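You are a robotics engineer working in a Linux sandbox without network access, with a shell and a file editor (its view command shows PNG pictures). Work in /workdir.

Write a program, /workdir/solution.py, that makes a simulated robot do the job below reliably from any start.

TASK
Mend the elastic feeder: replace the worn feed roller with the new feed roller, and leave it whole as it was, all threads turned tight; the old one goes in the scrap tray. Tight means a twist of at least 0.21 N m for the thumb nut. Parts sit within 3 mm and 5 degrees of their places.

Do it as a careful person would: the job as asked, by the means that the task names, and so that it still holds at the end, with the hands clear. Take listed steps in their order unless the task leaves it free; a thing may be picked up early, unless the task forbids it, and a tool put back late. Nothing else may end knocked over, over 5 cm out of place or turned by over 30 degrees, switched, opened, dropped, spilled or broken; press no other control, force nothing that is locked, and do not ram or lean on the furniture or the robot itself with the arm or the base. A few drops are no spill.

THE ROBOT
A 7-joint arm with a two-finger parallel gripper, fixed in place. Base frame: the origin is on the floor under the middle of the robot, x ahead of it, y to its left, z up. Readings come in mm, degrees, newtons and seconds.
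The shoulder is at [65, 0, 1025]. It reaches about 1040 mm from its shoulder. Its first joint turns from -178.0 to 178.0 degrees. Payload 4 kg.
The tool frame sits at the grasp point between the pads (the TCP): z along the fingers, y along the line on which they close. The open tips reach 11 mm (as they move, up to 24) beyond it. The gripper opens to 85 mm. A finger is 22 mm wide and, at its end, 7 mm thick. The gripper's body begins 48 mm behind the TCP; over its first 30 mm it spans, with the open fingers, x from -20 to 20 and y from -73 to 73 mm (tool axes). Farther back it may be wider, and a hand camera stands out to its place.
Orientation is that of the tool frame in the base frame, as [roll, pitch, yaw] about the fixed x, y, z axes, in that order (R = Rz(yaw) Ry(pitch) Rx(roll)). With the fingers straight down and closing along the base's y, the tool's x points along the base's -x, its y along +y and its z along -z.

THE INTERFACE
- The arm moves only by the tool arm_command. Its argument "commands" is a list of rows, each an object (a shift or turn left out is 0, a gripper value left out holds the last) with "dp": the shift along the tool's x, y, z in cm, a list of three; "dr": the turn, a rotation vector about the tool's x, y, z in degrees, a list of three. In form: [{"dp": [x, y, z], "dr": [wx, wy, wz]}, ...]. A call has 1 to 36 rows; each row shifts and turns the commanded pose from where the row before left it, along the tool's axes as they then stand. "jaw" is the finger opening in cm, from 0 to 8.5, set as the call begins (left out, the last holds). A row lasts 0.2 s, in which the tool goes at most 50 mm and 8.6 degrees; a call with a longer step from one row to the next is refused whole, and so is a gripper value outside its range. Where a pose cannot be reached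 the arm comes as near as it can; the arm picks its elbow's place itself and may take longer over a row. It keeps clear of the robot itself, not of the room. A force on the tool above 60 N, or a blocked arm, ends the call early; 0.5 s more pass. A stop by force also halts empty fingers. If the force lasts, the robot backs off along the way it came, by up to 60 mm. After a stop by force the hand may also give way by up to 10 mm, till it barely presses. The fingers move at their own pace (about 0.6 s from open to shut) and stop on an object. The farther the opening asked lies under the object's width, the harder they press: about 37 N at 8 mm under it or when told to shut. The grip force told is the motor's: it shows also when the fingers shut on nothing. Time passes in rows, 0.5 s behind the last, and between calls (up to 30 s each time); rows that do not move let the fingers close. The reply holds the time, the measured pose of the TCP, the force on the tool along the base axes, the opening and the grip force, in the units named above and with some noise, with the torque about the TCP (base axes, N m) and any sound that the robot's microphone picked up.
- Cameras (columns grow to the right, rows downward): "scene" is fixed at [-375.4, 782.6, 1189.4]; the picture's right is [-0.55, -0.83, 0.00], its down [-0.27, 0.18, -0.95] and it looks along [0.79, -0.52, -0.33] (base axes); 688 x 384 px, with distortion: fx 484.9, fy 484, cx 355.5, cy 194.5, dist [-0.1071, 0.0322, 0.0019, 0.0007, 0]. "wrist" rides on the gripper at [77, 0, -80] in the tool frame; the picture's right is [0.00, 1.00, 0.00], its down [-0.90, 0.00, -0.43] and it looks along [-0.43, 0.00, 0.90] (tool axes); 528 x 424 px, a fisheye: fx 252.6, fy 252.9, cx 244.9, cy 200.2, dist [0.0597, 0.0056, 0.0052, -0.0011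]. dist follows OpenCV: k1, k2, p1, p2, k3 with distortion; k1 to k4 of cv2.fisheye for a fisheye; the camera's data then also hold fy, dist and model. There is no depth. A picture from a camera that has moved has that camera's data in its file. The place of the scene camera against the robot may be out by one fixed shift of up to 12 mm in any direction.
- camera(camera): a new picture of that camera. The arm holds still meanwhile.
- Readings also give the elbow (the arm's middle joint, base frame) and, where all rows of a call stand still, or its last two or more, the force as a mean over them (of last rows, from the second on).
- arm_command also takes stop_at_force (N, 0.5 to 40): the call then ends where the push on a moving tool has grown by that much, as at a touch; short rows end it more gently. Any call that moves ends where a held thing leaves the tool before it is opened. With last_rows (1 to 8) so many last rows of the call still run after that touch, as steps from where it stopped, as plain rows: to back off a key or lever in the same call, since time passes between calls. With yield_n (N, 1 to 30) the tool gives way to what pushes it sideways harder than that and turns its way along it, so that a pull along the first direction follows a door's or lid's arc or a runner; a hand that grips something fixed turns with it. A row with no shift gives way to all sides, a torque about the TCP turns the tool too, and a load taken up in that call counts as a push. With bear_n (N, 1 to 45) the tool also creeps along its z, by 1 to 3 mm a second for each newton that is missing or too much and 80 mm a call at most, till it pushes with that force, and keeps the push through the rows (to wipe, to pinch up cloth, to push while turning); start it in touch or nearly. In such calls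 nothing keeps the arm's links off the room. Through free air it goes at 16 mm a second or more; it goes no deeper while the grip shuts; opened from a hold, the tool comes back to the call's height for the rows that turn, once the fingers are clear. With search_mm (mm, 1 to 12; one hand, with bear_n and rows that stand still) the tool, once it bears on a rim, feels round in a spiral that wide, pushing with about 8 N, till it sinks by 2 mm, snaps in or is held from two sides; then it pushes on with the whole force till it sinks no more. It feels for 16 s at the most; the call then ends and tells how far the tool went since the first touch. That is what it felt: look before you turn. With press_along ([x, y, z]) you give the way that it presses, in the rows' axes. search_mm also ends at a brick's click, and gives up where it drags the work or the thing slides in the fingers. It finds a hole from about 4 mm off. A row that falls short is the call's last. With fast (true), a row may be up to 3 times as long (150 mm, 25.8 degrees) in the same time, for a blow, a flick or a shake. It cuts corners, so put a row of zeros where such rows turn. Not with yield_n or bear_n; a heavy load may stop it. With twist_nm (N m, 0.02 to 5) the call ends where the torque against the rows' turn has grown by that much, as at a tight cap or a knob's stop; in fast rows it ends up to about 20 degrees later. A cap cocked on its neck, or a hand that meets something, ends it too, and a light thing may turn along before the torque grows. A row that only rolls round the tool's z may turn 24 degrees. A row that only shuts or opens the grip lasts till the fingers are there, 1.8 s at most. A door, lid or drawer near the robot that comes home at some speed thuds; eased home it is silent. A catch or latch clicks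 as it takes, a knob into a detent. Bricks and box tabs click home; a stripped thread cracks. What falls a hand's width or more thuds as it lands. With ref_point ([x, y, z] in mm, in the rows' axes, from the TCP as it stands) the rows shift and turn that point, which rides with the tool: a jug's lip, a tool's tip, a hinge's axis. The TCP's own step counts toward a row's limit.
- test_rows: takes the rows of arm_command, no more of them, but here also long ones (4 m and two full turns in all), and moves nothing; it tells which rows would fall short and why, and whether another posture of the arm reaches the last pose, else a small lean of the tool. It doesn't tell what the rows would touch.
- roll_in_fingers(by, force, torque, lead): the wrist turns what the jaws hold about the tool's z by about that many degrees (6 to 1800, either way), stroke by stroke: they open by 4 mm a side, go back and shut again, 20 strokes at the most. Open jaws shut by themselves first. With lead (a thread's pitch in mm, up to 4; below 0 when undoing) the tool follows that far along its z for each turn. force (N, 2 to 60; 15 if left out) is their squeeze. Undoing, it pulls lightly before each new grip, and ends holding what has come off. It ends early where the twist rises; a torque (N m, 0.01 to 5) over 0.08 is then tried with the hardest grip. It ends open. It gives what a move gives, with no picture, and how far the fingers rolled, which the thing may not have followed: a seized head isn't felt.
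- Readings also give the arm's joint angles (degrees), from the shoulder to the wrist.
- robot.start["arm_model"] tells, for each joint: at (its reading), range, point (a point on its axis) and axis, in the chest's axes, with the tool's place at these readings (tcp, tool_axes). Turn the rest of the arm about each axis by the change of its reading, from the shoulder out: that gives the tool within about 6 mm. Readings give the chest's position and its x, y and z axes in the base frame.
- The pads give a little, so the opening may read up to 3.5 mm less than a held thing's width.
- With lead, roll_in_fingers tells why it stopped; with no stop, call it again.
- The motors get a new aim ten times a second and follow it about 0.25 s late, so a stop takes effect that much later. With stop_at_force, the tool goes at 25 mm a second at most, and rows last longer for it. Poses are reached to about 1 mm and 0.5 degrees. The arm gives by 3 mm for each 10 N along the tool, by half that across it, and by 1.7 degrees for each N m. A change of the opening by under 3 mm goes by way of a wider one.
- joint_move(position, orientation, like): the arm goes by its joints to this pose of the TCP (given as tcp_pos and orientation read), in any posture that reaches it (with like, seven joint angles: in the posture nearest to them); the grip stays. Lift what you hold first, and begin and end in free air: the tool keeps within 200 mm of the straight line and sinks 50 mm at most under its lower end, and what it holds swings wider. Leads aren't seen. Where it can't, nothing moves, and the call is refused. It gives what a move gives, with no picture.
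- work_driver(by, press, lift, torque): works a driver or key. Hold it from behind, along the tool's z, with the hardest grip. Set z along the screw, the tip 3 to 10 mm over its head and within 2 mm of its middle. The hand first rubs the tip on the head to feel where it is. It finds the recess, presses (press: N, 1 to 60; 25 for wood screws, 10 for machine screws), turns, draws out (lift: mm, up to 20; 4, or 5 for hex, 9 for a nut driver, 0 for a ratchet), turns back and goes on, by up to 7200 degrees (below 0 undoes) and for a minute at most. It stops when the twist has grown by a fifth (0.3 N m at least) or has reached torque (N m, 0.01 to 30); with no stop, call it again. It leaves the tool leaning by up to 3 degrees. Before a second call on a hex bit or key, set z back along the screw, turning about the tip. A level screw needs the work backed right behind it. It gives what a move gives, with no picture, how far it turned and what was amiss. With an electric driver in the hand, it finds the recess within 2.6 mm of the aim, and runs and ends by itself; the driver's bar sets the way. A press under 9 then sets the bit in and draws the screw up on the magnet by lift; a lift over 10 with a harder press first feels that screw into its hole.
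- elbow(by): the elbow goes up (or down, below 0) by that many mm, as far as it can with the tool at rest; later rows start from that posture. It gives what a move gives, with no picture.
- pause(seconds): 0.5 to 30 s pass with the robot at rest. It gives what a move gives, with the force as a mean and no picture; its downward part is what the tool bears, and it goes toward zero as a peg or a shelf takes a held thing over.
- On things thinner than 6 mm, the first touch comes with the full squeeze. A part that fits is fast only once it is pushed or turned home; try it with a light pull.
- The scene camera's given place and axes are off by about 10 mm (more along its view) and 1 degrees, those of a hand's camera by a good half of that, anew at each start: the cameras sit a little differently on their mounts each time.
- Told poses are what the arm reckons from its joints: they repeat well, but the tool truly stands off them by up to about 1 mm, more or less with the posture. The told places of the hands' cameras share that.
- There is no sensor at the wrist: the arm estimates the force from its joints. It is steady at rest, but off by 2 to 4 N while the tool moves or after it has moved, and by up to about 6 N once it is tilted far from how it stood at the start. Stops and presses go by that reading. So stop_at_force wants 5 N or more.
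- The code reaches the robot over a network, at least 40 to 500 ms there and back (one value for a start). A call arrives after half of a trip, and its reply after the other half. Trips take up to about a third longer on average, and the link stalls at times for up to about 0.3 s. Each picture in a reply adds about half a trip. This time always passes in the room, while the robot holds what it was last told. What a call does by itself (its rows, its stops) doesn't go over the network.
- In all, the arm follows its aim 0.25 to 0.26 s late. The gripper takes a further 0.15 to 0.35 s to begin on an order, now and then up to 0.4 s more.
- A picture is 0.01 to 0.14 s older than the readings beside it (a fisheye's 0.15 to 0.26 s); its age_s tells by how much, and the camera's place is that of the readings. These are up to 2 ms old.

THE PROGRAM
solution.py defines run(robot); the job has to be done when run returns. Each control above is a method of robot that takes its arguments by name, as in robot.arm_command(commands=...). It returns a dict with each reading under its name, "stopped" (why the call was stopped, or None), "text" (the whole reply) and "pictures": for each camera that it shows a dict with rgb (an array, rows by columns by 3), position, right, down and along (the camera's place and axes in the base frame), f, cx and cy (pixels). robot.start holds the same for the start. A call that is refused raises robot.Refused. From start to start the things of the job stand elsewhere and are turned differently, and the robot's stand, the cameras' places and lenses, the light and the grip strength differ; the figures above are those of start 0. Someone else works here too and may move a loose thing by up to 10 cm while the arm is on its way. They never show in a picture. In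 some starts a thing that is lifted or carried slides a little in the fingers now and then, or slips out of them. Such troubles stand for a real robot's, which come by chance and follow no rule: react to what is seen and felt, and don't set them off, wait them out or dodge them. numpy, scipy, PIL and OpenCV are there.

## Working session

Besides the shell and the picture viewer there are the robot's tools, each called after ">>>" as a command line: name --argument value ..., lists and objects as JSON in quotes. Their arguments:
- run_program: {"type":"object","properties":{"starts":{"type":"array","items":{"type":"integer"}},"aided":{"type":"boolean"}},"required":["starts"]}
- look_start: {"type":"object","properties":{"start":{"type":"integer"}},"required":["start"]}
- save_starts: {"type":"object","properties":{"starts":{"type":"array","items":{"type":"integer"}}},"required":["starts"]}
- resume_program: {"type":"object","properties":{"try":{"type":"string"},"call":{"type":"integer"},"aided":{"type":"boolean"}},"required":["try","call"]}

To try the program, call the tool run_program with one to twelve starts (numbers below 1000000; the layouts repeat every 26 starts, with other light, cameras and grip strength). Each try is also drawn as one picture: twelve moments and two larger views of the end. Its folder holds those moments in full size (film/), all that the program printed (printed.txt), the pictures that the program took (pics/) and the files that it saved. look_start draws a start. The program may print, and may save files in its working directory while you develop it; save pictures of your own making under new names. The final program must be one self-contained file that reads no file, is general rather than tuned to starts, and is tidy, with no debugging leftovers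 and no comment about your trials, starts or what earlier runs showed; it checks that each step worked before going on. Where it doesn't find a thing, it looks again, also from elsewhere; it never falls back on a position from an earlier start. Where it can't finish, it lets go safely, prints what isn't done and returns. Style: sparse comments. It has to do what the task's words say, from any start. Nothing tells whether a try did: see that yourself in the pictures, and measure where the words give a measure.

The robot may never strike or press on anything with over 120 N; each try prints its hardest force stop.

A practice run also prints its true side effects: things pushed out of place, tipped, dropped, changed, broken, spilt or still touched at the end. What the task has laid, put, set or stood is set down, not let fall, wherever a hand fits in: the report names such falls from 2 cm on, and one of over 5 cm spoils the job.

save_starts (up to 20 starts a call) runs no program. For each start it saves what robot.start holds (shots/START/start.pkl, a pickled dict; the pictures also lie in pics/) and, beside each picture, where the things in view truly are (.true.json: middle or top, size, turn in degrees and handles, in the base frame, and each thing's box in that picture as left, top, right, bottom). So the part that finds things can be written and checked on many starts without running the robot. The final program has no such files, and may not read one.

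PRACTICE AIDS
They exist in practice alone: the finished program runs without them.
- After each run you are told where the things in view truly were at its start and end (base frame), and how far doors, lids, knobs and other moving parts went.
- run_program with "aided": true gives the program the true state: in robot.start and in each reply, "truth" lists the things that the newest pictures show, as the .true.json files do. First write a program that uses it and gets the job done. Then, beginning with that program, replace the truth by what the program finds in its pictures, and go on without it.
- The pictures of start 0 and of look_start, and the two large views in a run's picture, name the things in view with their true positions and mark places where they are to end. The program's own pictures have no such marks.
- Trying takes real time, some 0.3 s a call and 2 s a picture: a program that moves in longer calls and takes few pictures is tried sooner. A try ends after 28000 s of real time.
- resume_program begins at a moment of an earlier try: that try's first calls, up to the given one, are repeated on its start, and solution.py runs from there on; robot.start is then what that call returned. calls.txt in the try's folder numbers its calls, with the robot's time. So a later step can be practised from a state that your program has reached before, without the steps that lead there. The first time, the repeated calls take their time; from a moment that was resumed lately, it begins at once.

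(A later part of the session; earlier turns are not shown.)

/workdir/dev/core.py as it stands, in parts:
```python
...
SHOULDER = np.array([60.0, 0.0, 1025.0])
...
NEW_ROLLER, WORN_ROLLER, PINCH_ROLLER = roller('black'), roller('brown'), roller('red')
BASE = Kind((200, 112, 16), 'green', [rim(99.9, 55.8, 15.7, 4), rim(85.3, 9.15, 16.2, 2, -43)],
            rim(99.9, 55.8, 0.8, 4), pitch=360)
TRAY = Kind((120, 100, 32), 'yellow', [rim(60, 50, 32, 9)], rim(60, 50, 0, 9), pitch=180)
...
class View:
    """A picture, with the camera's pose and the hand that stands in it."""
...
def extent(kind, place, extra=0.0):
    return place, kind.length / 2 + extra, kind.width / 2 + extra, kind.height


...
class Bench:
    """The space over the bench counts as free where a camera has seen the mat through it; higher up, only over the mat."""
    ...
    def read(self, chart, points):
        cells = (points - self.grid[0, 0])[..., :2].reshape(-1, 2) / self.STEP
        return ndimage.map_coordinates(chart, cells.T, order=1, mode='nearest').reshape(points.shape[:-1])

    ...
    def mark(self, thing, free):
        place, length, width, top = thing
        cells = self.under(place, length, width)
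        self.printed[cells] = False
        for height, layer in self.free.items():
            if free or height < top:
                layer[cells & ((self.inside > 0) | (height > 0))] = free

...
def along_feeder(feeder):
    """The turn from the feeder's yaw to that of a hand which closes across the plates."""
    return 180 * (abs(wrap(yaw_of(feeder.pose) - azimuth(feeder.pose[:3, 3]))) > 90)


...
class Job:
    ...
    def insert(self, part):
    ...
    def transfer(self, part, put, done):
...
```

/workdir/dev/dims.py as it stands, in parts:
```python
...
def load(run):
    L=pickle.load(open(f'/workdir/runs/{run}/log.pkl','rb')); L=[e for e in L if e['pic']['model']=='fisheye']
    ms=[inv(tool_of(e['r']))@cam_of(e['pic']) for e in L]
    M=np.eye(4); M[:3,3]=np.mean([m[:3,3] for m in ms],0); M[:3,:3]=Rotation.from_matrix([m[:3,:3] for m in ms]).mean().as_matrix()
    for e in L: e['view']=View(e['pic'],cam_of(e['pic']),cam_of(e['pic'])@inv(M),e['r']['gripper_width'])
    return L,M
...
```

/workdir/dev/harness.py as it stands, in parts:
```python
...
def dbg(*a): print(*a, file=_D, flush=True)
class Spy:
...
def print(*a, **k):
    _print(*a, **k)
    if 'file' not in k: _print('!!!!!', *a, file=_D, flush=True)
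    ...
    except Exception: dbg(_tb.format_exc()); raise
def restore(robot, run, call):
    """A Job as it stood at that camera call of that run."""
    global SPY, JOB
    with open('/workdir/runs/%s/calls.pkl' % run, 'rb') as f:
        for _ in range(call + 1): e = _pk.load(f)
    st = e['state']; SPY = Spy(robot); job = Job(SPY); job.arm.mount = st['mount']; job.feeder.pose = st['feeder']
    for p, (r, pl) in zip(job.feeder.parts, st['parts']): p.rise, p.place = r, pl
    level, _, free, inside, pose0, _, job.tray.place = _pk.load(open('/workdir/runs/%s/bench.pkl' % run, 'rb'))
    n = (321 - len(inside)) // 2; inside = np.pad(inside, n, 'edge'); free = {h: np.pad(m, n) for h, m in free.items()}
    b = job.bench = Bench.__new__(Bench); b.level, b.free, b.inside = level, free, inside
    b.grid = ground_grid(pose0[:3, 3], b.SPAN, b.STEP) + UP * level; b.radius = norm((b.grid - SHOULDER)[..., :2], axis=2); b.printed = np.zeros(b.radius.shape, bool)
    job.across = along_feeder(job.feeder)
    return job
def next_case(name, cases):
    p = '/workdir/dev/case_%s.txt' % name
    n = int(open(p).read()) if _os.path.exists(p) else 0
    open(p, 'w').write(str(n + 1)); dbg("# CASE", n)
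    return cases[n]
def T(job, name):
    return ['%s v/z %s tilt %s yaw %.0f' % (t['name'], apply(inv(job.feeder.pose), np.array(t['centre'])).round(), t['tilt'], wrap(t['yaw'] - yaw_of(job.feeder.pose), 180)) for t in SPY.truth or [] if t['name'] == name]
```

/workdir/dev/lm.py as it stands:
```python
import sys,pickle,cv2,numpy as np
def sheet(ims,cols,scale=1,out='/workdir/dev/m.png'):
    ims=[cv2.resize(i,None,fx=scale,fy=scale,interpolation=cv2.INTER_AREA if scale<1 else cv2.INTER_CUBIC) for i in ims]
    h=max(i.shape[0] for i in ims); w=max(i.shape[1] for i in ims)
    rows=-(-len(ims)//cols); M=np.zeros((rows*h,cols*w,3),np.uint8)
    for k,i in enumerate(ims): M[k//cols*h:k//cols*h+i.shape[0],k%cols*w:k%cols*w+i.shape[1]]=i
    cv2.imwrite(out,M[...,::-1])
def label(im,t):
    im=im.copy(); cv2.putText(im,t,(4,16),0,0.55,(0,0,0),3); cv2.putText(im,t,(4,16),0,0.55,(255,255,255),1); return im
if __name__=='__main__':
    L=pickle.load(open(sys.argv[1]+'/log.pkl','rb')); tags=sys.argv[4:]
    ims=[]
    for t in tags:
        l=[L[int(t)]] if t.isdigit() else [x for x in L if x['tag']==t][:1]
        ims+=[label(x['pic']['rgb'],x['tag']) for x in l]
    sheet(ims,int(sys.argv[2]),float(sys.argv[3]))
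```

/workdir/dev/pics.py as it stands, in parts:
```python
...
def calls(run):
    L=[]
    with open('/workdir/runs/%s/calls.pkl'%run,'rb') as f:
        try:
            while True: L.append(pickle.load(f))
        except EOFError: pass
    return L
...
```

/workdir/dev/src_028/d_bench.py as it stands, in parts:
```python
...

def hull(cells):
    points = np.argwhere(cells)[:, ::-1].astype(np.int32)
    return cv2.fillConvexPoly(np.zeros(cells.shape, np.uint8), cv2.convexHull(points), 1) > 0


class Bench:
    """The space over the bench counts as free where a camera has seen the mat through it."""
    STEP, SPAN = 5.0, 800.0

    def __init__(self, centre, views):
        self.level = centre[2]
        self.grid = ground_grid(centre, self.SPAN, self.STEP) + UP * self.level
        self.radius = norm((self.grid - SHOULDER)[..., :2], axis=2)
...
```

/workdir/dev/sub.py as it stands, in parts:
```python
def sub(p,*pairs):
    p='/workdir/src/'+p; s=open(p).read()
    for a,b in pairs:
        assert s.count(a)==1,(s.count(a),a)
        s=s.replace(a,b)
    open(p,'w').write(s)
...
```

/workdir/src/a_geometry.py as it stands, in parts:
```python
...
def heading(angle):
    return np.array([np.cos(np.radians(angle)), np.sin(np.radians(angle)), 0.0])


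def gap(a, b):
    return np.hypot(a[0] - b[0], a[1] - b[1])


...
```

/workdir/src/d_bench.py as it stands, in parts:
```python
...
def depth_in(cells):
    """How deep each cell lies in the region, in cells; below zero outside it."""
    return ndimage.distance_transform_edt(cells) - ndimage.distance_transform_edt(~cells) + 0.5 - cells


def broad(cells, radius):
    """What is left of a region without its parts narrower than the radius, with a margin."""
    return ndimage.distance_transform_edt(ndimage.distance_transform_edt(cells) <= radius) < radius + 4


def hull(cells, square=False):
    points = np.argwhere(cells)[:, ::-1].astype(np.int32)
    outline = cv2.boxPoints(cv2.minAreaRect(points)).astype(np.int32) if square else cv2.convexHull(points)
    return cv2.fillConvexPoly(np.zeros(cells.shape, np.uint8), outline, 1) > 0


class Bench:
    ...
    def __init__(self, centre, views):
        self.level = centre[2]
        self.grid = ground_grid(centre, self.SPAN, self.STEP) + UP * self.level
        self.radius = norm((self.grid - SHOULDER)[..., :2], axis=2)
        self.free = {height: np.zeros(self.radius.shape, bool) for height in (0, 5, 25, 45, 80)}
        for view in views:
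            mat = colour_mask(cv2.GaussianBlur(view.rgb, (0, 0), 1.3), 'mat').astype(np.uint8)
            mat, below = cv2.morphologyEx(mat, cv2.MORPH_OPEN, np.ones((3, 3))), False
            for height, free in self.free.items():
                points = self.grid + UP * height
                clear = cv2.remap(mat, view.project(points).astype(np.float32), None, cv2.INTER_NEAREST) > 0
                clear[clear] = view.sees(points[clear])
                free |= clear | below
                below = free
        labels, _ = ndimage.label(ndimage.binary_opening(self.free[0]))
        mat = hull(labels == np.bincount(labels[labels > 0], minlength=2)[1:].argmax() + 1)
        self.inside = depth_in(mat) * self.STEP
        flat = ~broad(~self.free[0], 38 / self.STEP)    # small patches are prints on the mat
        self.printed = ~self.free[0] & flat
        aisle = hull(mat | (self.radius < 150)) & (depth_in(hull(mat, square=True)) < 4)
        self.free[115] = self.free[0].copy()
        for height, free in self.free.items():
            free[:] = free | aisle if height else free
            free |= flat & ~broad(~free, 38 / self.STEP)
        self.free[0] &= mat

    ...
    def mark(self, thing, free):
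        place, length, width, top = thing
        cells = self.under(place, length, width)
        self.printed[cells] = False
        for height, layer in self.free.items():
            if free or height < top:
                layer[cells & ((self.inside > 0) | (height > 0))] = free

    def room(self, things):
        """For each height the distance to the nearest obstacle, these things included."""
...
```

```bash
cd /workdir; for r in 035_start80 035_start89; do echo $r; grep -A7 "===== take off\|===== put the worn" runs/$r/dbg.txt | grep "=====\|pic\|recognise" | cut -c1-110; done
```

```text
035_start80
===== take off the hand wheel real 67
 30 pic vantages/look/look
     # recognise hand wheel q0.65 [ 448.3 -411.   785.7] true [447.0, -412.0, 794.0] err [1.3 1.  0.7] yaw 151
 31 73 pick/travel/move n=3 jaw=5.8 [448.2, -410.6, 846.9] [179.9, -0.1, -29.0] F [2.4, 0.9, 0.9] w 58.5 j7 0 
 32 75 pick/reach_down n=8 sf=10 [448.4, -410.6, 809.6] [179.9, 0.0, -29.0] F [1.5, 0.4, -0.9] w 58.5 j7 -0   
===== take off the thumb nut real 87
 44 pic vantages/look/look
     # recognise thumb nut q0.68 [ 498.7 -439.1  785.4] true [497.0, -440.0, 792.0] err [1.7 0.9 0.9] yaw 151.
===== take off the thumb nut real 230
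 75 pic vantages/look/look
     # recognise thumb nut q0.75 [ 362.3 -363.4  785.4] true [361.0, -364.0, 792.0] err [1.4 0.6 0.9] yaw 151.
===== take off the top plate real 366
107 pic vantages/look/look
     # recognise top plate q0.72 [ 429.9 -401.9  778. ] true [429.0, -402.0, 781.0] err [0.9 0.1 1. ] yaw 151.
108 339 pick/travel/move n=3 jaw=6.6 [429.7, -400.9, 846.5] [-179.9, 0.1, -29.1] F [0.8, 0.5, 0.2] w 66.3 j7 -
109 341 pick/reach_down n=10 sf=10 [429.6, -400.7, 798.8] [-179.9, 0.2, -29.1] F [2.0, -1.0, 1.1] w 66.3 j7 -1
110 342 pick/grip/jaws n=1 jaw=4.3 [429.5, -400.9, 799.0] [-179.9, 0.2, -29.1] F [0.5, -1.7, 2.7] w 52.0 j7 -1
===== take off the gear real 382
121 pic vantages/look/look
     # recognise gear q0.48 [ 448.  -411.8  763.1] true [447.0, -412.0, 768.0] err [1.  0.2 1.1] yaw 151.0/151
122 362 pick/travel/move n=3 jaw=5.4 [448.5, -411.0, 847.0] [-179.9, 0.2, -28.9] F [1.1, -0.9, 0.9] w 54.3 j7 
123 365 pick/reach_down n=12 sf=10 [448.4, -411.4, 786.5] [-179.9, 0.2, -29.0] F [2.2, 0.0, 1.2] w 54.3 j7 -17
124 367 pick/grip/jaws n=1 jaw=3.1 [448.4, -411.4, 786.5] [-179.9, 0.2, -29.0] F [2.0, 0.2, 1.6] w 39.3 j7 -18
===== take off the gear real 401
136 pic vantages/look/look
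     # recognise gear q0.59 [ 412. -392.  763.] true [411.0, -392.0, 768.0] err [ 1. -0.  1.] yaw 159.0/159.2 
137 390 pick/travel/move n=3 jaw=5.4 [411.4, -391.8, 847.1] [180.0, 0.1, -28.4] F [1.5, 0.1, 1.4] w 54.3 j7 -1
138 393 pick/reach_down n=12 sf=10 [412.5, -391.3, 786.4] [-179.9, 0.2, -28.4] F [2.5, 0.1, -0.5] w 54.3 j7 -1
139 394 pick/grip/jaws n=1 jaw=3.1 [412.2, -391.7, 786.7] [180.0, 0.2, -28.4] F [1.5, -0.3, 0.1] w 40.0 j7 -19
===== take off the bearing plate real 418
150 pic vantages/look/look
     # recognise bearing plate q0.71 [ 430.1 -401.8  754.6] true [429.0, -402.0, 758.0] err [1.1 0.2 0.6] yaw 
151 417 pick/travel/move n=3 jaw=6.6 [429.2, -401.8, 846.4] [-179.8, -0.2, -28.3] F [0.7, -0.3, 0.0] w 65.5 j7
152 420 pick/reach_down n=15 sf=10 [429.9, -401.6, 775.6] [-179.8, -0.2, -28.3] F [1.8, 0.0, 0.7] w 65.5 j7 -1
153 422 pick/grip/jaws n=1 jaw=4.3 [429.9, -401.6, 775.8] [-179.8, -0.2, -28.3] F [0.3, -1.7, 1.5] w 52.0 j7 -
===== put the worn roller in the tray real 435
165 pic vantages/look/look
     # recognise worn feed roller q0.70 [ 448.1 -411.9  720.4] true [447.0, -412.0, 735.0] err [1.2 0.1 0.4] y
166 446 pick/travel/move n=3 jaw=5.4 [448.3, -411.5, 847.3] [179.9, -0.2, -28.5] F [0.6, -0.9, 0.6] w 54.3 j7 
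167 450 pick/reach_down n=18 sf=10 [447.9, -411.0, 760.8] [179.9, -0.2, -28.5] F [0.9, -0.4, -0.5] w 54.3 j7 -
168 452 pick/grip/jaws n=1 jaw=3.1 [448.0, -411.1, 760.7] [179.8, -0.1, -28.6] F [0.3, -2.8, -1.4] w 38.7 j7 -
035_start89
===== take off the hand wheel real 53
 28 pic vantages/look/look
     # recognise hand wheel q0.63 [684.9  23.8 785.5] true [685.0, 23.0, 794.0] err [-0.1  0.8  0.5] yaw -151.
 29 64 pick/travel/move n=3 jaw=5.8 [685.2, 24.0, 846.8] [179.9, -0.2, 29.1] F [-0.1, 0.5, 0.0] w 58.3 j7 12  
 30 66 pick/reach_down n=8 sf=10 [684.7, 24.2, 809.1] [179.9, -0.2, 29.1] F [-0.1, -0.1, 1.0] w 58.3 j7 11   
===== take off the thumb nut real 75
 42 pic vantages/look/look
     # recognise thumb nut q0.68 [735.   51.7 785.3] true [735.0, 51.0, 792.0] err [0.  0.7 0.8] yaw -151.0/-1
===== take off the thumb nut real 227
 73 pic vantages/look/look
     # recognise thumb nut q0.72 [599.  -24.  785.7] true [599.0, -25.0, 792.0] err [0.  1.  1.2] yaw -151.0/-
===== take off the top plate real 360
105 pic vantages/look/look
     # recognise top plate q0.74 [667.4  13.9 778.2] true [667.0, 13.0, 781.0] err [0.4 0.9 1.2] yaw -151.0/-1
106 341 pick/travel/move n=3 jaw=6.6 [667.5, 13.4, 846.8] [179.7, 0.1, 29.3] F [0.5, 1.0, 0.4] w 65.9 j7 -3   
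107 344 pick/reach_down n=10 sf=10 [667.1, 13.5, 799.3] [179.7, 0.2, 29.3] F [0.5, 0.7, 1.4] w 65.9 j7 -4   
===== take off the gear real 376
119 pic vantages/look/look
     # recognise gear q0.54 [685.3  24.3 762.7] true [685.0, 23.0, 768.0] err [0.3 1.2 0.7] yaw -151.0/-150.6 
120 366 pick/travel/move n=3 jaw=5.4 [685.7, 24.6, 846.8] [179.8, 0.0, 29.3] F [-0.5, 1.4, 0.4] w 54.3 j7 -1  
121 368 pick/reach_down n=12 sf=10 [685.2, 23.8, 786.6] [179.8, 0.0, 29.3] F [0.4, 1.3, 1.2] w 54.3 j7 -3   
122 370 pick/grip/jaws n=1 jaw=3.1 [685.2, 23.8, 786.7] [179.8, 0.0, 29.3] F [0.2, 1.4, 0.7] w 39.2 j7 -3   
===== take off the gear real 396
134 pic vantages/look/look
     # recognise gear q0.66 [649.3   4.3 763. ] true [649.0, 3.0, 768.0] err [0.3 1.3 1. ] yaw -143.0/-143.4 t
135 394 pick/travel/move n=3 jaw=5.4 [648.9, 4.5, 846.8] [179.9, -0.2, 29.1] F [-0.8, 1.6, 0.1] w 54.3 j7 -4  
136 397 pick/reach_down n=12 sf=10 [649.5, 4.3, 786.5] [179.9, -0.2, 29.1] F [-0.2, 0.2, 1.6] w 54.3 j7 -6   
137 399 pick/grip/jaws n=1 jaw=3.1 [649.4, 4.0, 786.5] [179.9, -0.2, 29.1] F [-0.3, 0.1, 1.4] w 40.0 j7 -6   
===== take off the bearing plate real 413
148 pic vantages/look/look
     # recognise bearing plate q0.66 [667.3  14.3 754.8] true [667.0, 13.0, 758.0] err [0.3 1.3 0.8] yaw -151.
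149 423 pick/travel/move n=3 jaw=6.6 [666.2, 14.6, 847.1] [179.8, -0.2, 29.1] F [-0.1, 0.3, 0.1] w 65.6 j7 -3 
150 426 pick/reach_down n=15 sf=10 [666.2, 14.1, 776.2] [179.9, -0.2, 29.1] F [0.5, 0.0, 2.1] w 65.6 j7 -6   
151 428 pick/grip/jaws n=1 jaw=4.3 [666.2, 13.9, 776.0] [179.8, -0.2, 29.0] F [0.5, -0.8, 1.1] w 52.1 j7 -6   
===== put the worn roller in the tray real 430
163 pic vantages/look/look
     # recognise worn feed roller q0.62 [685.6  24.  720.5] true [685.0, 23.0, 735.0] err [0.6 1.  0.5] yaw -1
164 450 pick/travel/move n=3 jaw=5.4 [686.0, 24.3, 846.6] [-179.7, 0.3, 29.5] F [1.0, -0.1, 0.0] w 54.3 j7 0  
165 454 pick/reach_down n=18 sf=10 [685.7, 25.0, 761.0] [-179.7, 0.2, 29.5] F [0.5, 0.6, 0.0] w 54.3 j7 -3   
166 456 pick/grip/jaws n=1 jaw=3.1 [685.8, 24.2, 760.9] [-179.7, 0.2, 29.5] F [-0.1, -0.3, 2.0] w 38.9 j7 -3  
```

```bash
cd /workdir; cat dev/t_map.py; cat dev/pics.py; cat dev/x_pdrop.py; cat dev/build.py
```

```text
import sys,pickle; sys.path.insert(0,'/workdir/dev')
from core import *
from lm import sheet,label
ims=[]
for run in sys.argv[1:]:
    level,o,free,inside,fp,new,tray=pickle.load(open('/workdir/runs/%s/bench.pkl'%run,'rb'))
    im=np.zeros(inside.shape+(3,),np.uint8)
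    for h,c in zip((115,80,45,25,5,0),((60,60,160),(60,120,200),(60,180,180),(120,200,120),(200,200,120),(255,255,255))): im[free[h]]=c
    def px(p): return tuple(int(v) for v in ((np.array(p[:2])-o[:2])/5)[::-1])
    cv2.circle(im,px(fp[:3,3]),3,(255,0,0),-1); cv2.circle(im,px(SHOULDER),4,(255,0,255),-1); cv2.circle(im,px(SHOULDER),141,(255,0,255),1)
    if '88' in run: cv2.circle(im,px((480,180)),4,(255,0,0),1)
    ims.append(label(cv2.resize(im[50:280,40:270],None,fx=2,fy=2,interpolation=cv2.INTER_NEAREST),run))
sheet(ims,3)
import sys,pickle,cv2,numpy as np
sys.path.insert(0,'/workdir/dev')
from lm import sheet,label
def calls(run):
    L=[]
    with open('/workdir/runs/%s/calls.pkl'%run,'rb') as f:
        try:
            while True: L.append(pickle.load(f))
        except EOFError: pass
    return L
if __name__=='__main__':
    # pics.py cols scale crop(x0,y0,x1,y1|-) run:n,n ...
    cols,scale=int(sys.argv[1]),float(sys.argv[2]); c=None if sys.argv[3]=='-' else list(map(int,sys.argv[3].split(',')))
    ims=[]
    for a in sys.argv[4:]:
        run,ns=a.split(':'); L=calls(run)
        for n in map(int,ns.split(',')):
            im=L[n]['reply']['pictures']['wrist']['rgb']
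            if c: im=im[c[1]:c[3],c[0]:c[2]]
            im=cv2.resize(np.ascontiguousarray(im),None,fx=scale,fy=scale,interpolation=cv2.INTER_CUBIC if scale>1 else cv2.INTER_AREA)
            ims.append(label(im,'%s:%d'%(run[4:],n)))
    sheet(ims,cols)
def run(robot):
    call, u, v, turn = next_case('pdrop', [(109, 3, 8, 1), (109, -5, -18, -3), (109, 0, -42, 0), (151, 4, 10, 2), (151, -6, -24, 4), (151, 0, 38, 0), (151, 12, -55, -20), (151, 30, 20, 35), (109, 40, 25, -30), (109, 0, 0.8, 0), (109, 120, 10, 60), (151, -110, 0, 10)])
    job = restore(robot, '019_start6', call); f, arm = job.feeder, job.arm
    part = f.top if call == 109 else f.bearing
    job.pick(part); p = apply(f.pose, np.array([u, v, 0.]))
    job.travel(p, job.work_yaw() + turn); arm.jaws(58); arm.move(arm.aim, rest=8)
    first = [1]; bring = job.bring_near
    def once():
        if first: first.pop(); raise Mishap('test')
        bring()
    job.bring_near = once
    try: job.transfer(part, job.insert, lambda part: part.seated); job.put_back()
    except Failed as e: print(e)
    dbg('# END', (u, v, turn), T(job, part.name))
import glob,sys
code=''.join(open(f).read() for f in sorted(glob.glob('/workdir/src/[a-y]_*.py')))
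open('/workdir/dev/core.py','w').write(code)
open('/workdir/solution.py','w').write(code+''.join(open(f).read() for f in sys.argv[1:]))
```

```bash
cd /workdir; python - <<'E'
import re
s=open('dev/harness.py').read()
a=s.index('def restore('); b=s.index('def next_case')
s=s[:a]+'''def rebuild(run, L=None):
    """The bench of that run as the present code maps it."""
    level, _, free, inside, pose0, new, tray = _pk.load(open('/workdir/runs/%s/bench.pkl' % run, 'rb'))
    views = []
    with open('/workdir/runs/%s/calls.pkl' % run, 'rb') as f:
        while True:
            e = _pk.load(f)
            if e['name'] != 'camera': continue
            if 'vantages' in e['who']: mount = e['state']['mount']; break
            if 'calibrate' != e['who'][-2]: views.append(e)
    views = [View(e['reply']['pictures']['wrist'], e['state']['tool'] @ mount, e['state']['tool'], e['state']['width']) for e in views]
    b = Bench(pose0[:3, 3], views)
    for k, p in ((BASE, pose0), (TRAY, tray), (NEW_ROLLER, new)): b.mark(extent(k, p, 10), True)
    return b, tray
def restore(robot, run, call):
    """A Job as it stood at that camera call of that run."""
    global SPY, JOB
    with open('/workdir/runs/%s/calls.pkl' % run, 'rb') as f:
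        for _ in range(call + 1): e = _pk.load(f)
    st = e['state']; SPY = Spy(robot); job = Job(SPY); job.arm.mount = st['mount']; job.feeder.pose = st['feeder']
    for p, (r, pl) in zip(job.feeder.parts, st['parts']): p.rise, p.place = r, pl
    job.bench, job.tray.place = rebuild(run)
    job.across = along_feeder(job.feeder)
    return job
'''+s[b:]
open('dev/harness.py','w').write(s)
E
cat > dev/t_map.py <<'E'
import sys,pickle,os; sys.path.insert(0,'/workdir/dev')
os.makedirs('/tmp/tm',exist_ok=True); os.chdir('/tmp/tm')
exec(open('/workdir/dev/core.py').read()+open('/workdir/dev/harness.py').read())
from lm import sheet,label
ims=[]
for run in sys.argv[1:]:
    b,tray=rebuild(run); free,inside,o=b.free,b.inside,b.grid[0,0]
    fp=pickle.load(open('/workdir/runs/%s/bench.pkl'%run,'rb'))[4]
    im=np.zeros(inside.shape+(3,),np.uint8)
    for h,c in zip((115,80,45,25,5,0),((60,60,160),(60,120,200),(60,180,180),(120,200,120),(200,200,120),(255,255,255))): im[free[h]]=c
    im[~free[115]&free[80]]=(200,60,60)
    def px(p): return tuple(int(v) for v in ((np.array(p[:2])-o[:2])/5)[::-1])
    cv2.circle(im,px(fp[:3,3]),3,(255,0,0),-1); cv2.circle(im,px(SHOULDER),4,(255,0,255),-1); cv2.circle(im,px(SHOULDER),141,(255,0,255),1)
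    if '88' in run: cv2.circle(im,px((480,180)),4,(255,0,0),1)
    ims.append(label(cv2.resize(im[50:280,40:270],None,fx=2,fy=2,interpolation=cv2.INTER_NEAREST),run))
sheet(ims,3)
E
python dev/build.py; python dev/t_map.py 035_start78 035_start80 035_start85 035_start87 035_start88 035_start89; cat dev/lm.py
```

```text
import sys,pickle,cv2,numpy as np
def sheet(ims,cols,scale=1,out='/workdir/dev/m.png'):
    ims=[cv2.resize(i,None,fx=scale,fy=scale,interpolation=cv2.INTER_AREA if scale<1 else cv2.INTER_CUBIC) for i in ims]
    h=max(i.shape[0] for i in ims); w=max(i.shape[1] for i in ims)
    rows=-(-len(ims)//cols); M=np.zeros((rows*h,cols*w,3),np.uint8)
    for k,i in enumerate(ims): M[k//cols*h:k//cols*h+i.shape[0],k%cols*w:k%cols*w+i.shape[1]]=i
    cv2.imwrite(out,M[...,::-1])
def label(im,t):
    im=im.copy(); cv2.putText(im,t,(4,16),0,0.55,(0,0,0),3); cv2.putText(im,t,(4,16),0,0.55,(255,255,255),1); return im
if __name__=='__main__':
    L=pickle.load(open(sys.argv[1]+'/log.pkl','rb')); tags=sys.argv[4:]
    ims=[]
    for t in tags:
        l=[L[int(t)]] if t.isdigit() else [x for x in L if x['tag']==t][:1]
        ims+=[label(x['pic']['rgb'],x['tag']) for x in l]
    sheet(ims,int(sys.argv[2]),float(sys.argv[3]))
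```

View /workdir/dev/m.png

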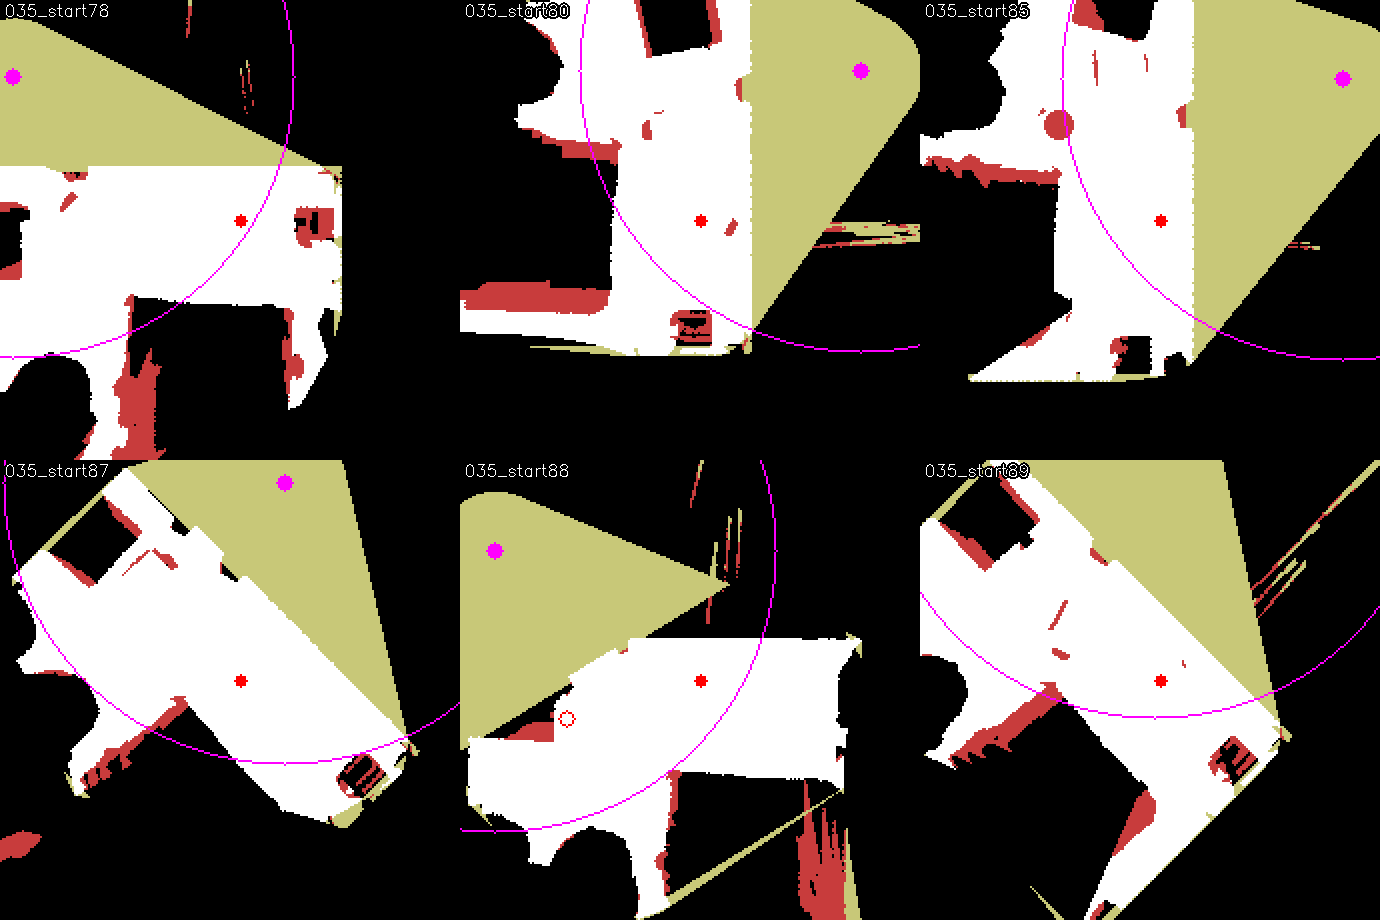

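```bash
cd /workdir; python - <<'E'
import sys; sys.path.insert(0,'dev')
from pics import *
ims=[]
for r in ('035_start78','035_start87','035_start88','035_start85'):
    with open('runs/%s/calls.pkl'%r,'rb') as f: e=pickle.load(f)
    ims.append(label(e['reply']['pictures']['scene']['rgb'],r))
    print(r,[(t['name'],t.get('centre'),t.get('size')) for t in e['reply']['truth'] if not any(k in t['name'] for k in ('feed','gear','plate','nut','wheel','pinch'))])
sheet(ims,2)
E
```

```text
035_start78 [('scrap', None, [114.0, 94.0]), ('scrap tray', [408.0, 202.0, 720.0], [120.0, 100.0, 32.0])]
035_start87 [('scrap', None, [114.0, 94.0])]
035_start88 [('scrap', None, [114.0, 94.0]), ('scrap tray', [359.0, 253.0, 720.0], [120.0, 100.0, 32.0])]
035_start85 [('iron plug', [740.0, -520.0, 725.0], [36.0, 36.0, 41.0])]
```

View /workdir/dev/m.png

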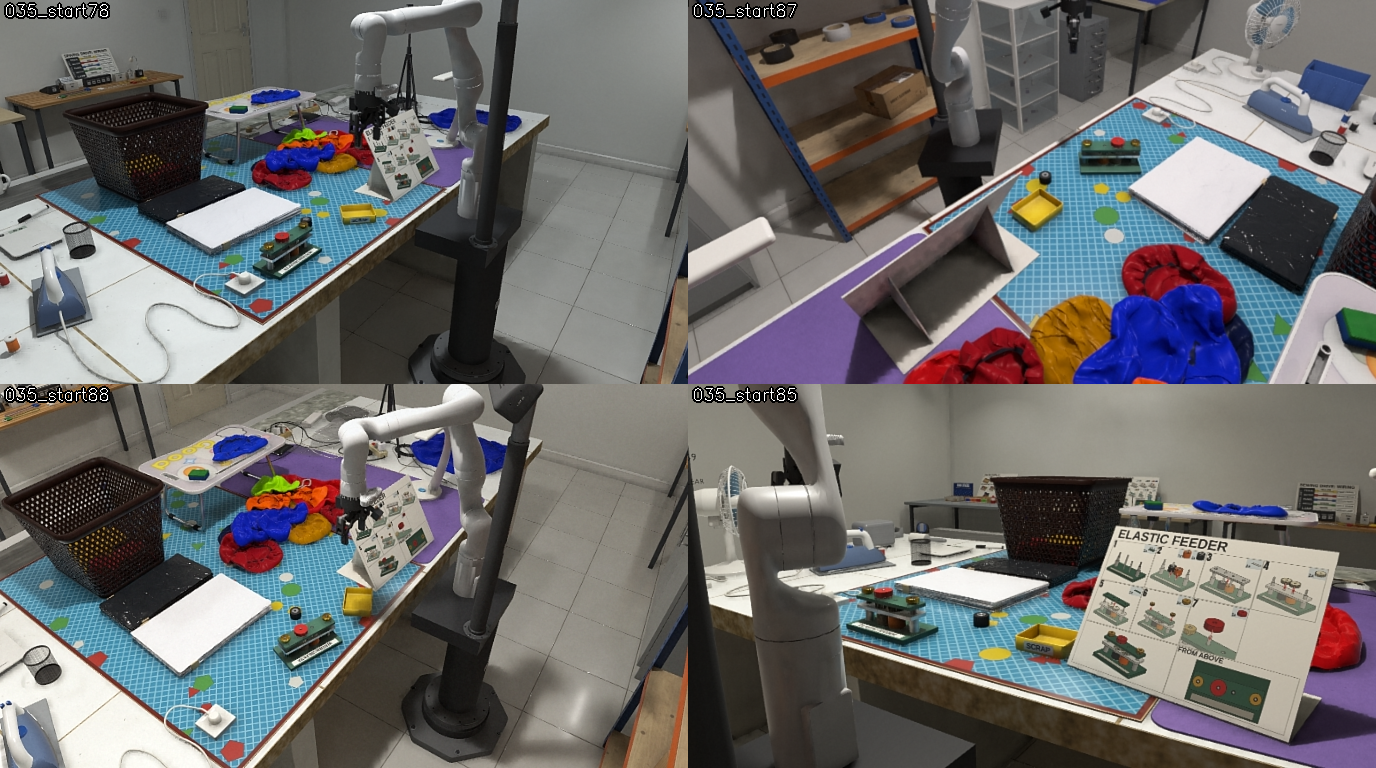

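```bash
cd /workdir; cat dev/sub.py; python - <<'E'
import sys; sys.path.insert(0,'dev')
from sub import *
sub('d_bench.py',
('''def hull(cells, square=False):
    points = np.argwhere(cells)[:, ::-1].astype(np.int32)
    outline = cv2.boxPoints(cv2.minAreaRect(points)).astype(np.int32) if square else cv2.convexHull(points)
    return cv2.fillConvexPoly(np.zeros(cells.shape, np.uint8), outline, 1) > 0
''','''def hull(cells):
    outline = cv2.convexHull(np.argwhere(cells)[:, ::-1].astype(np.int32))
    return cv2.fillConvexPoly(np.zeros(cells.shape, np.uint8), outline, 1) > 0


def beyond_near_edge(grid, mat):
    """The cells on the robot's side of the longest straight edge of the mat that faces it."""
    ways = [heading(angle) for angle in np.arange(0, 360, 0.5)]
    depths = ((way, np.sort(grid[mat] @ way)) for way in ways)
    way, depth = max(depths, key=lambda entry: (entry[1] < entry[1][5] + 12).sum() * (SHOULDER @ entry[0] < entry[1][0]))
    return grid @ way < depth[5] + 15
'''),
('''        mat = hull(labels == np.bincount(labels[labels > 0], minlength=2)[1:].argmax() + 1)
        self.inside = depth_in(mat) * self.STEP
        flat = ~broad(~self.free[0], 38 / self.STEP)    # small patches are prints on the mat
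        self.printed = ~self.free[0] & flat
        aisle = hull(mat | (self.radius < 150)) & (depth_in(hull(mat, square=True)) < 4)
''','''        mat = labels == np.bincount(labels[labels > 0], minlength=2)[1:].argmax() + 1
        mat, aisle = hull(mat), beyond_near_edge(self.grid, mat)
        self.inside = depth_in(mat) * self.STEP
        flat = ~broad(~self.free[0] & ~aisle, 38 / self.STEP)    # small patches are prints on the mat
        self.printed = ~self.free[0] & flat
'''),
('''            free[:] = free | aisle if height else free
            free |= flat & ~broad(~free, 38 / self.STEP)
''','''            free |= aisle
            free |= flat & ~broad(~free, 38 / self.STEP)
'''),
('''                layer[cells & ((self.inside > 0) | (height > 0))] = free
''','''                layer[cells & ((self.inside > 0) | (height > 0))] = free
        self.free[115] |= depth_in(self.free[80]) * self.STEP > 70
'''))
E
python dev/build.py; time python dev/t_map.py 035_start78 035_start80 035_start85 035_start87 035_start88 035_start89
```

```text
def sub(p,*pairs):
    p='/workdir/src/'+p; s=open(p).read()
    for a,b in pairs:
        assert s.count(a)==1,(s.count(a),a)
        s=s.replace(a,b)
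    open(p,'w').write(s)
def between(p,a,b,new):
    p='/workdir/src/'+p; s=open(p).read(); i=s.index(a); j=s.index(b,i) if b else len(s)
    open(p,'w').write(s[:i]+new+s[j:])
real	0m6.935s
user	0m6.274s
sys	0m0.569s
```

View /workdir/dev/m.png

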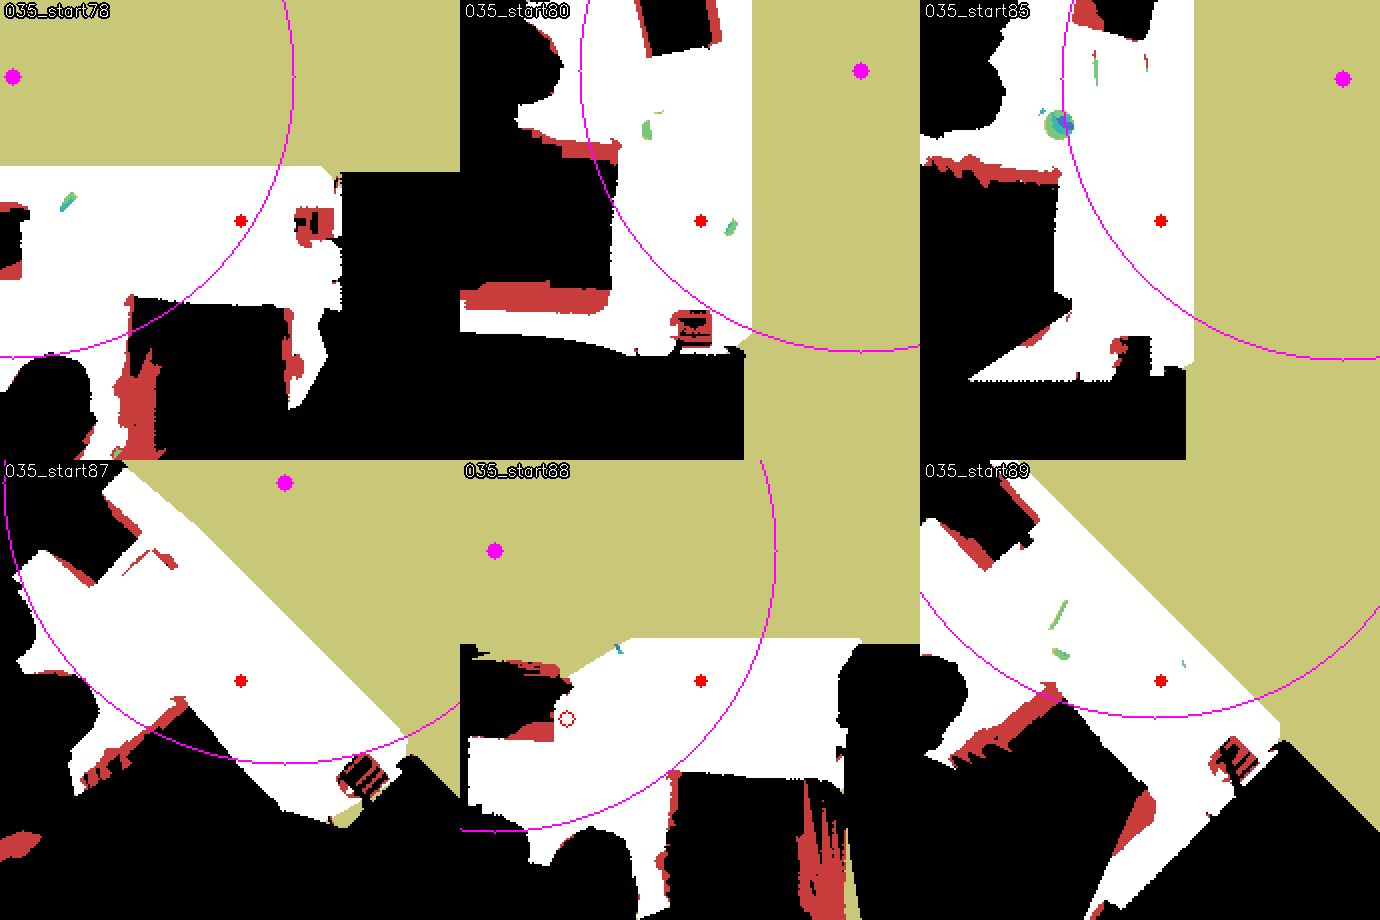

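```bash
cd /workdir; cat > dev/x_lean.py <<'E'
def run(robot):
    job = restore(robot, '035_start88', 279); f = job.feeder
    part = min(f.gears, key=lambda g: gap(g.place[:3, 3], (566, 191)))
    try: job.transfer(part, job.insert, lambda part: part.seated)
    except Failed as e: print(e)
    dbg('# END', T(job, part.name))
E
python dev/build.py dev/harness.py dev/x_lean.py
```

```text
(no output)
```

>>> resume_program --try "035_start88" --call 279 --aided true

```text
start 88: the program ran to its end; ended at 1004 s after 168 calls; force stops 0; side effects: none; picture: runs/036_start88/film.png
truly, at the start (base frame, mm): elastic feeder base middle [382.0, 513.0, 754.0], turned -109.0 degrees; feed roller middle [506.0, 424.0, 719.0], turned -10.0 degrees; pinch roller middle [375.0, 493.0, 735.0], turned -109.0 degrees; bearing plate middle [382.0, 513.0, 758.0], turned -109.0 degrees; top plate middle [382.0, 513.0, 781.0], turned -109.0 degrees; hand wheel middle [388.0, 532.0, 794.0], turned -109.0 degrees; thumb nut middle [407.0, 586.0, 792.0], turned -109.0 degrees; thumb nut middle [357.0, 439.0, 792.0], turned -109.0 degrees; worn feed roller middle [388.0, 532.0, 735.0], turned -109.0 degrees; scrap top [359.0, 253.0, 708.0], turned 120.0 degrees; scrap tray middle [359.0, 253.0, 720.0], turned 120.0 degrees
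truly, at the end (base frame, mm): elastic feeder base middle [382.0, 512.0, 754.0], turned -108.0 degrees; feed roller middle [389.0, 532.0, 735.0], turned 3.0 degrees; pinch roller middle [376.0, 493.0, 735.0], turned -108.0 degrees; bearing plate middle [383.0, 512.0, 758.0], turned -108.0 degrees; gear middle [307.0, 361.0, 710.0], turned 102.0 degrees; gear middle [376.0, 493.0, 768.0], turned -101.0 degrees; top plate middle [482.0, 317.0, 708.0], turned -48.0 degrees; hand wheel middle [488.0, 506.0, 713.0], turned 130.0 degrees; thumb nut middle [307.0, 608.0, 711.0], turned 23.0 degrees; thumb nut middle [299.0, 550.0, 711.0], turned 164.0 degrees; worn feed roller middle [358.0, 254.0, 723.0], turned -110.0 degrees; scrap top [359.0, 253.0, 708.0], turned 120.0 degrees; scrap tray middle [359.0, 253.0, 720.0], turned 120.0 degrees; poly mailer middle [748.0, 630.0, 734.0], its own corners [[872.0, 424.0, 733.0], [890.0, 823.0, 735.0], [623.0, 837.0, 733.0], [605.0, 437.0, 733.0]], 100% lying open; iron plug middle [420.0, 890.0, 725.0], turned 90.0 degrees; banded mailer bundle middle [750.0, 630.0, 718.0], turned 86.0 degrees
gear: something is in the way of the hand; trying again
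gear: something is in the way of the hand; trying again
gear: something is in the way of the hand; trying again
gear: the arm met something; trying again
gear: something is in the way of the hand; trying again
gear: something is in the way of the hand; trying again
```

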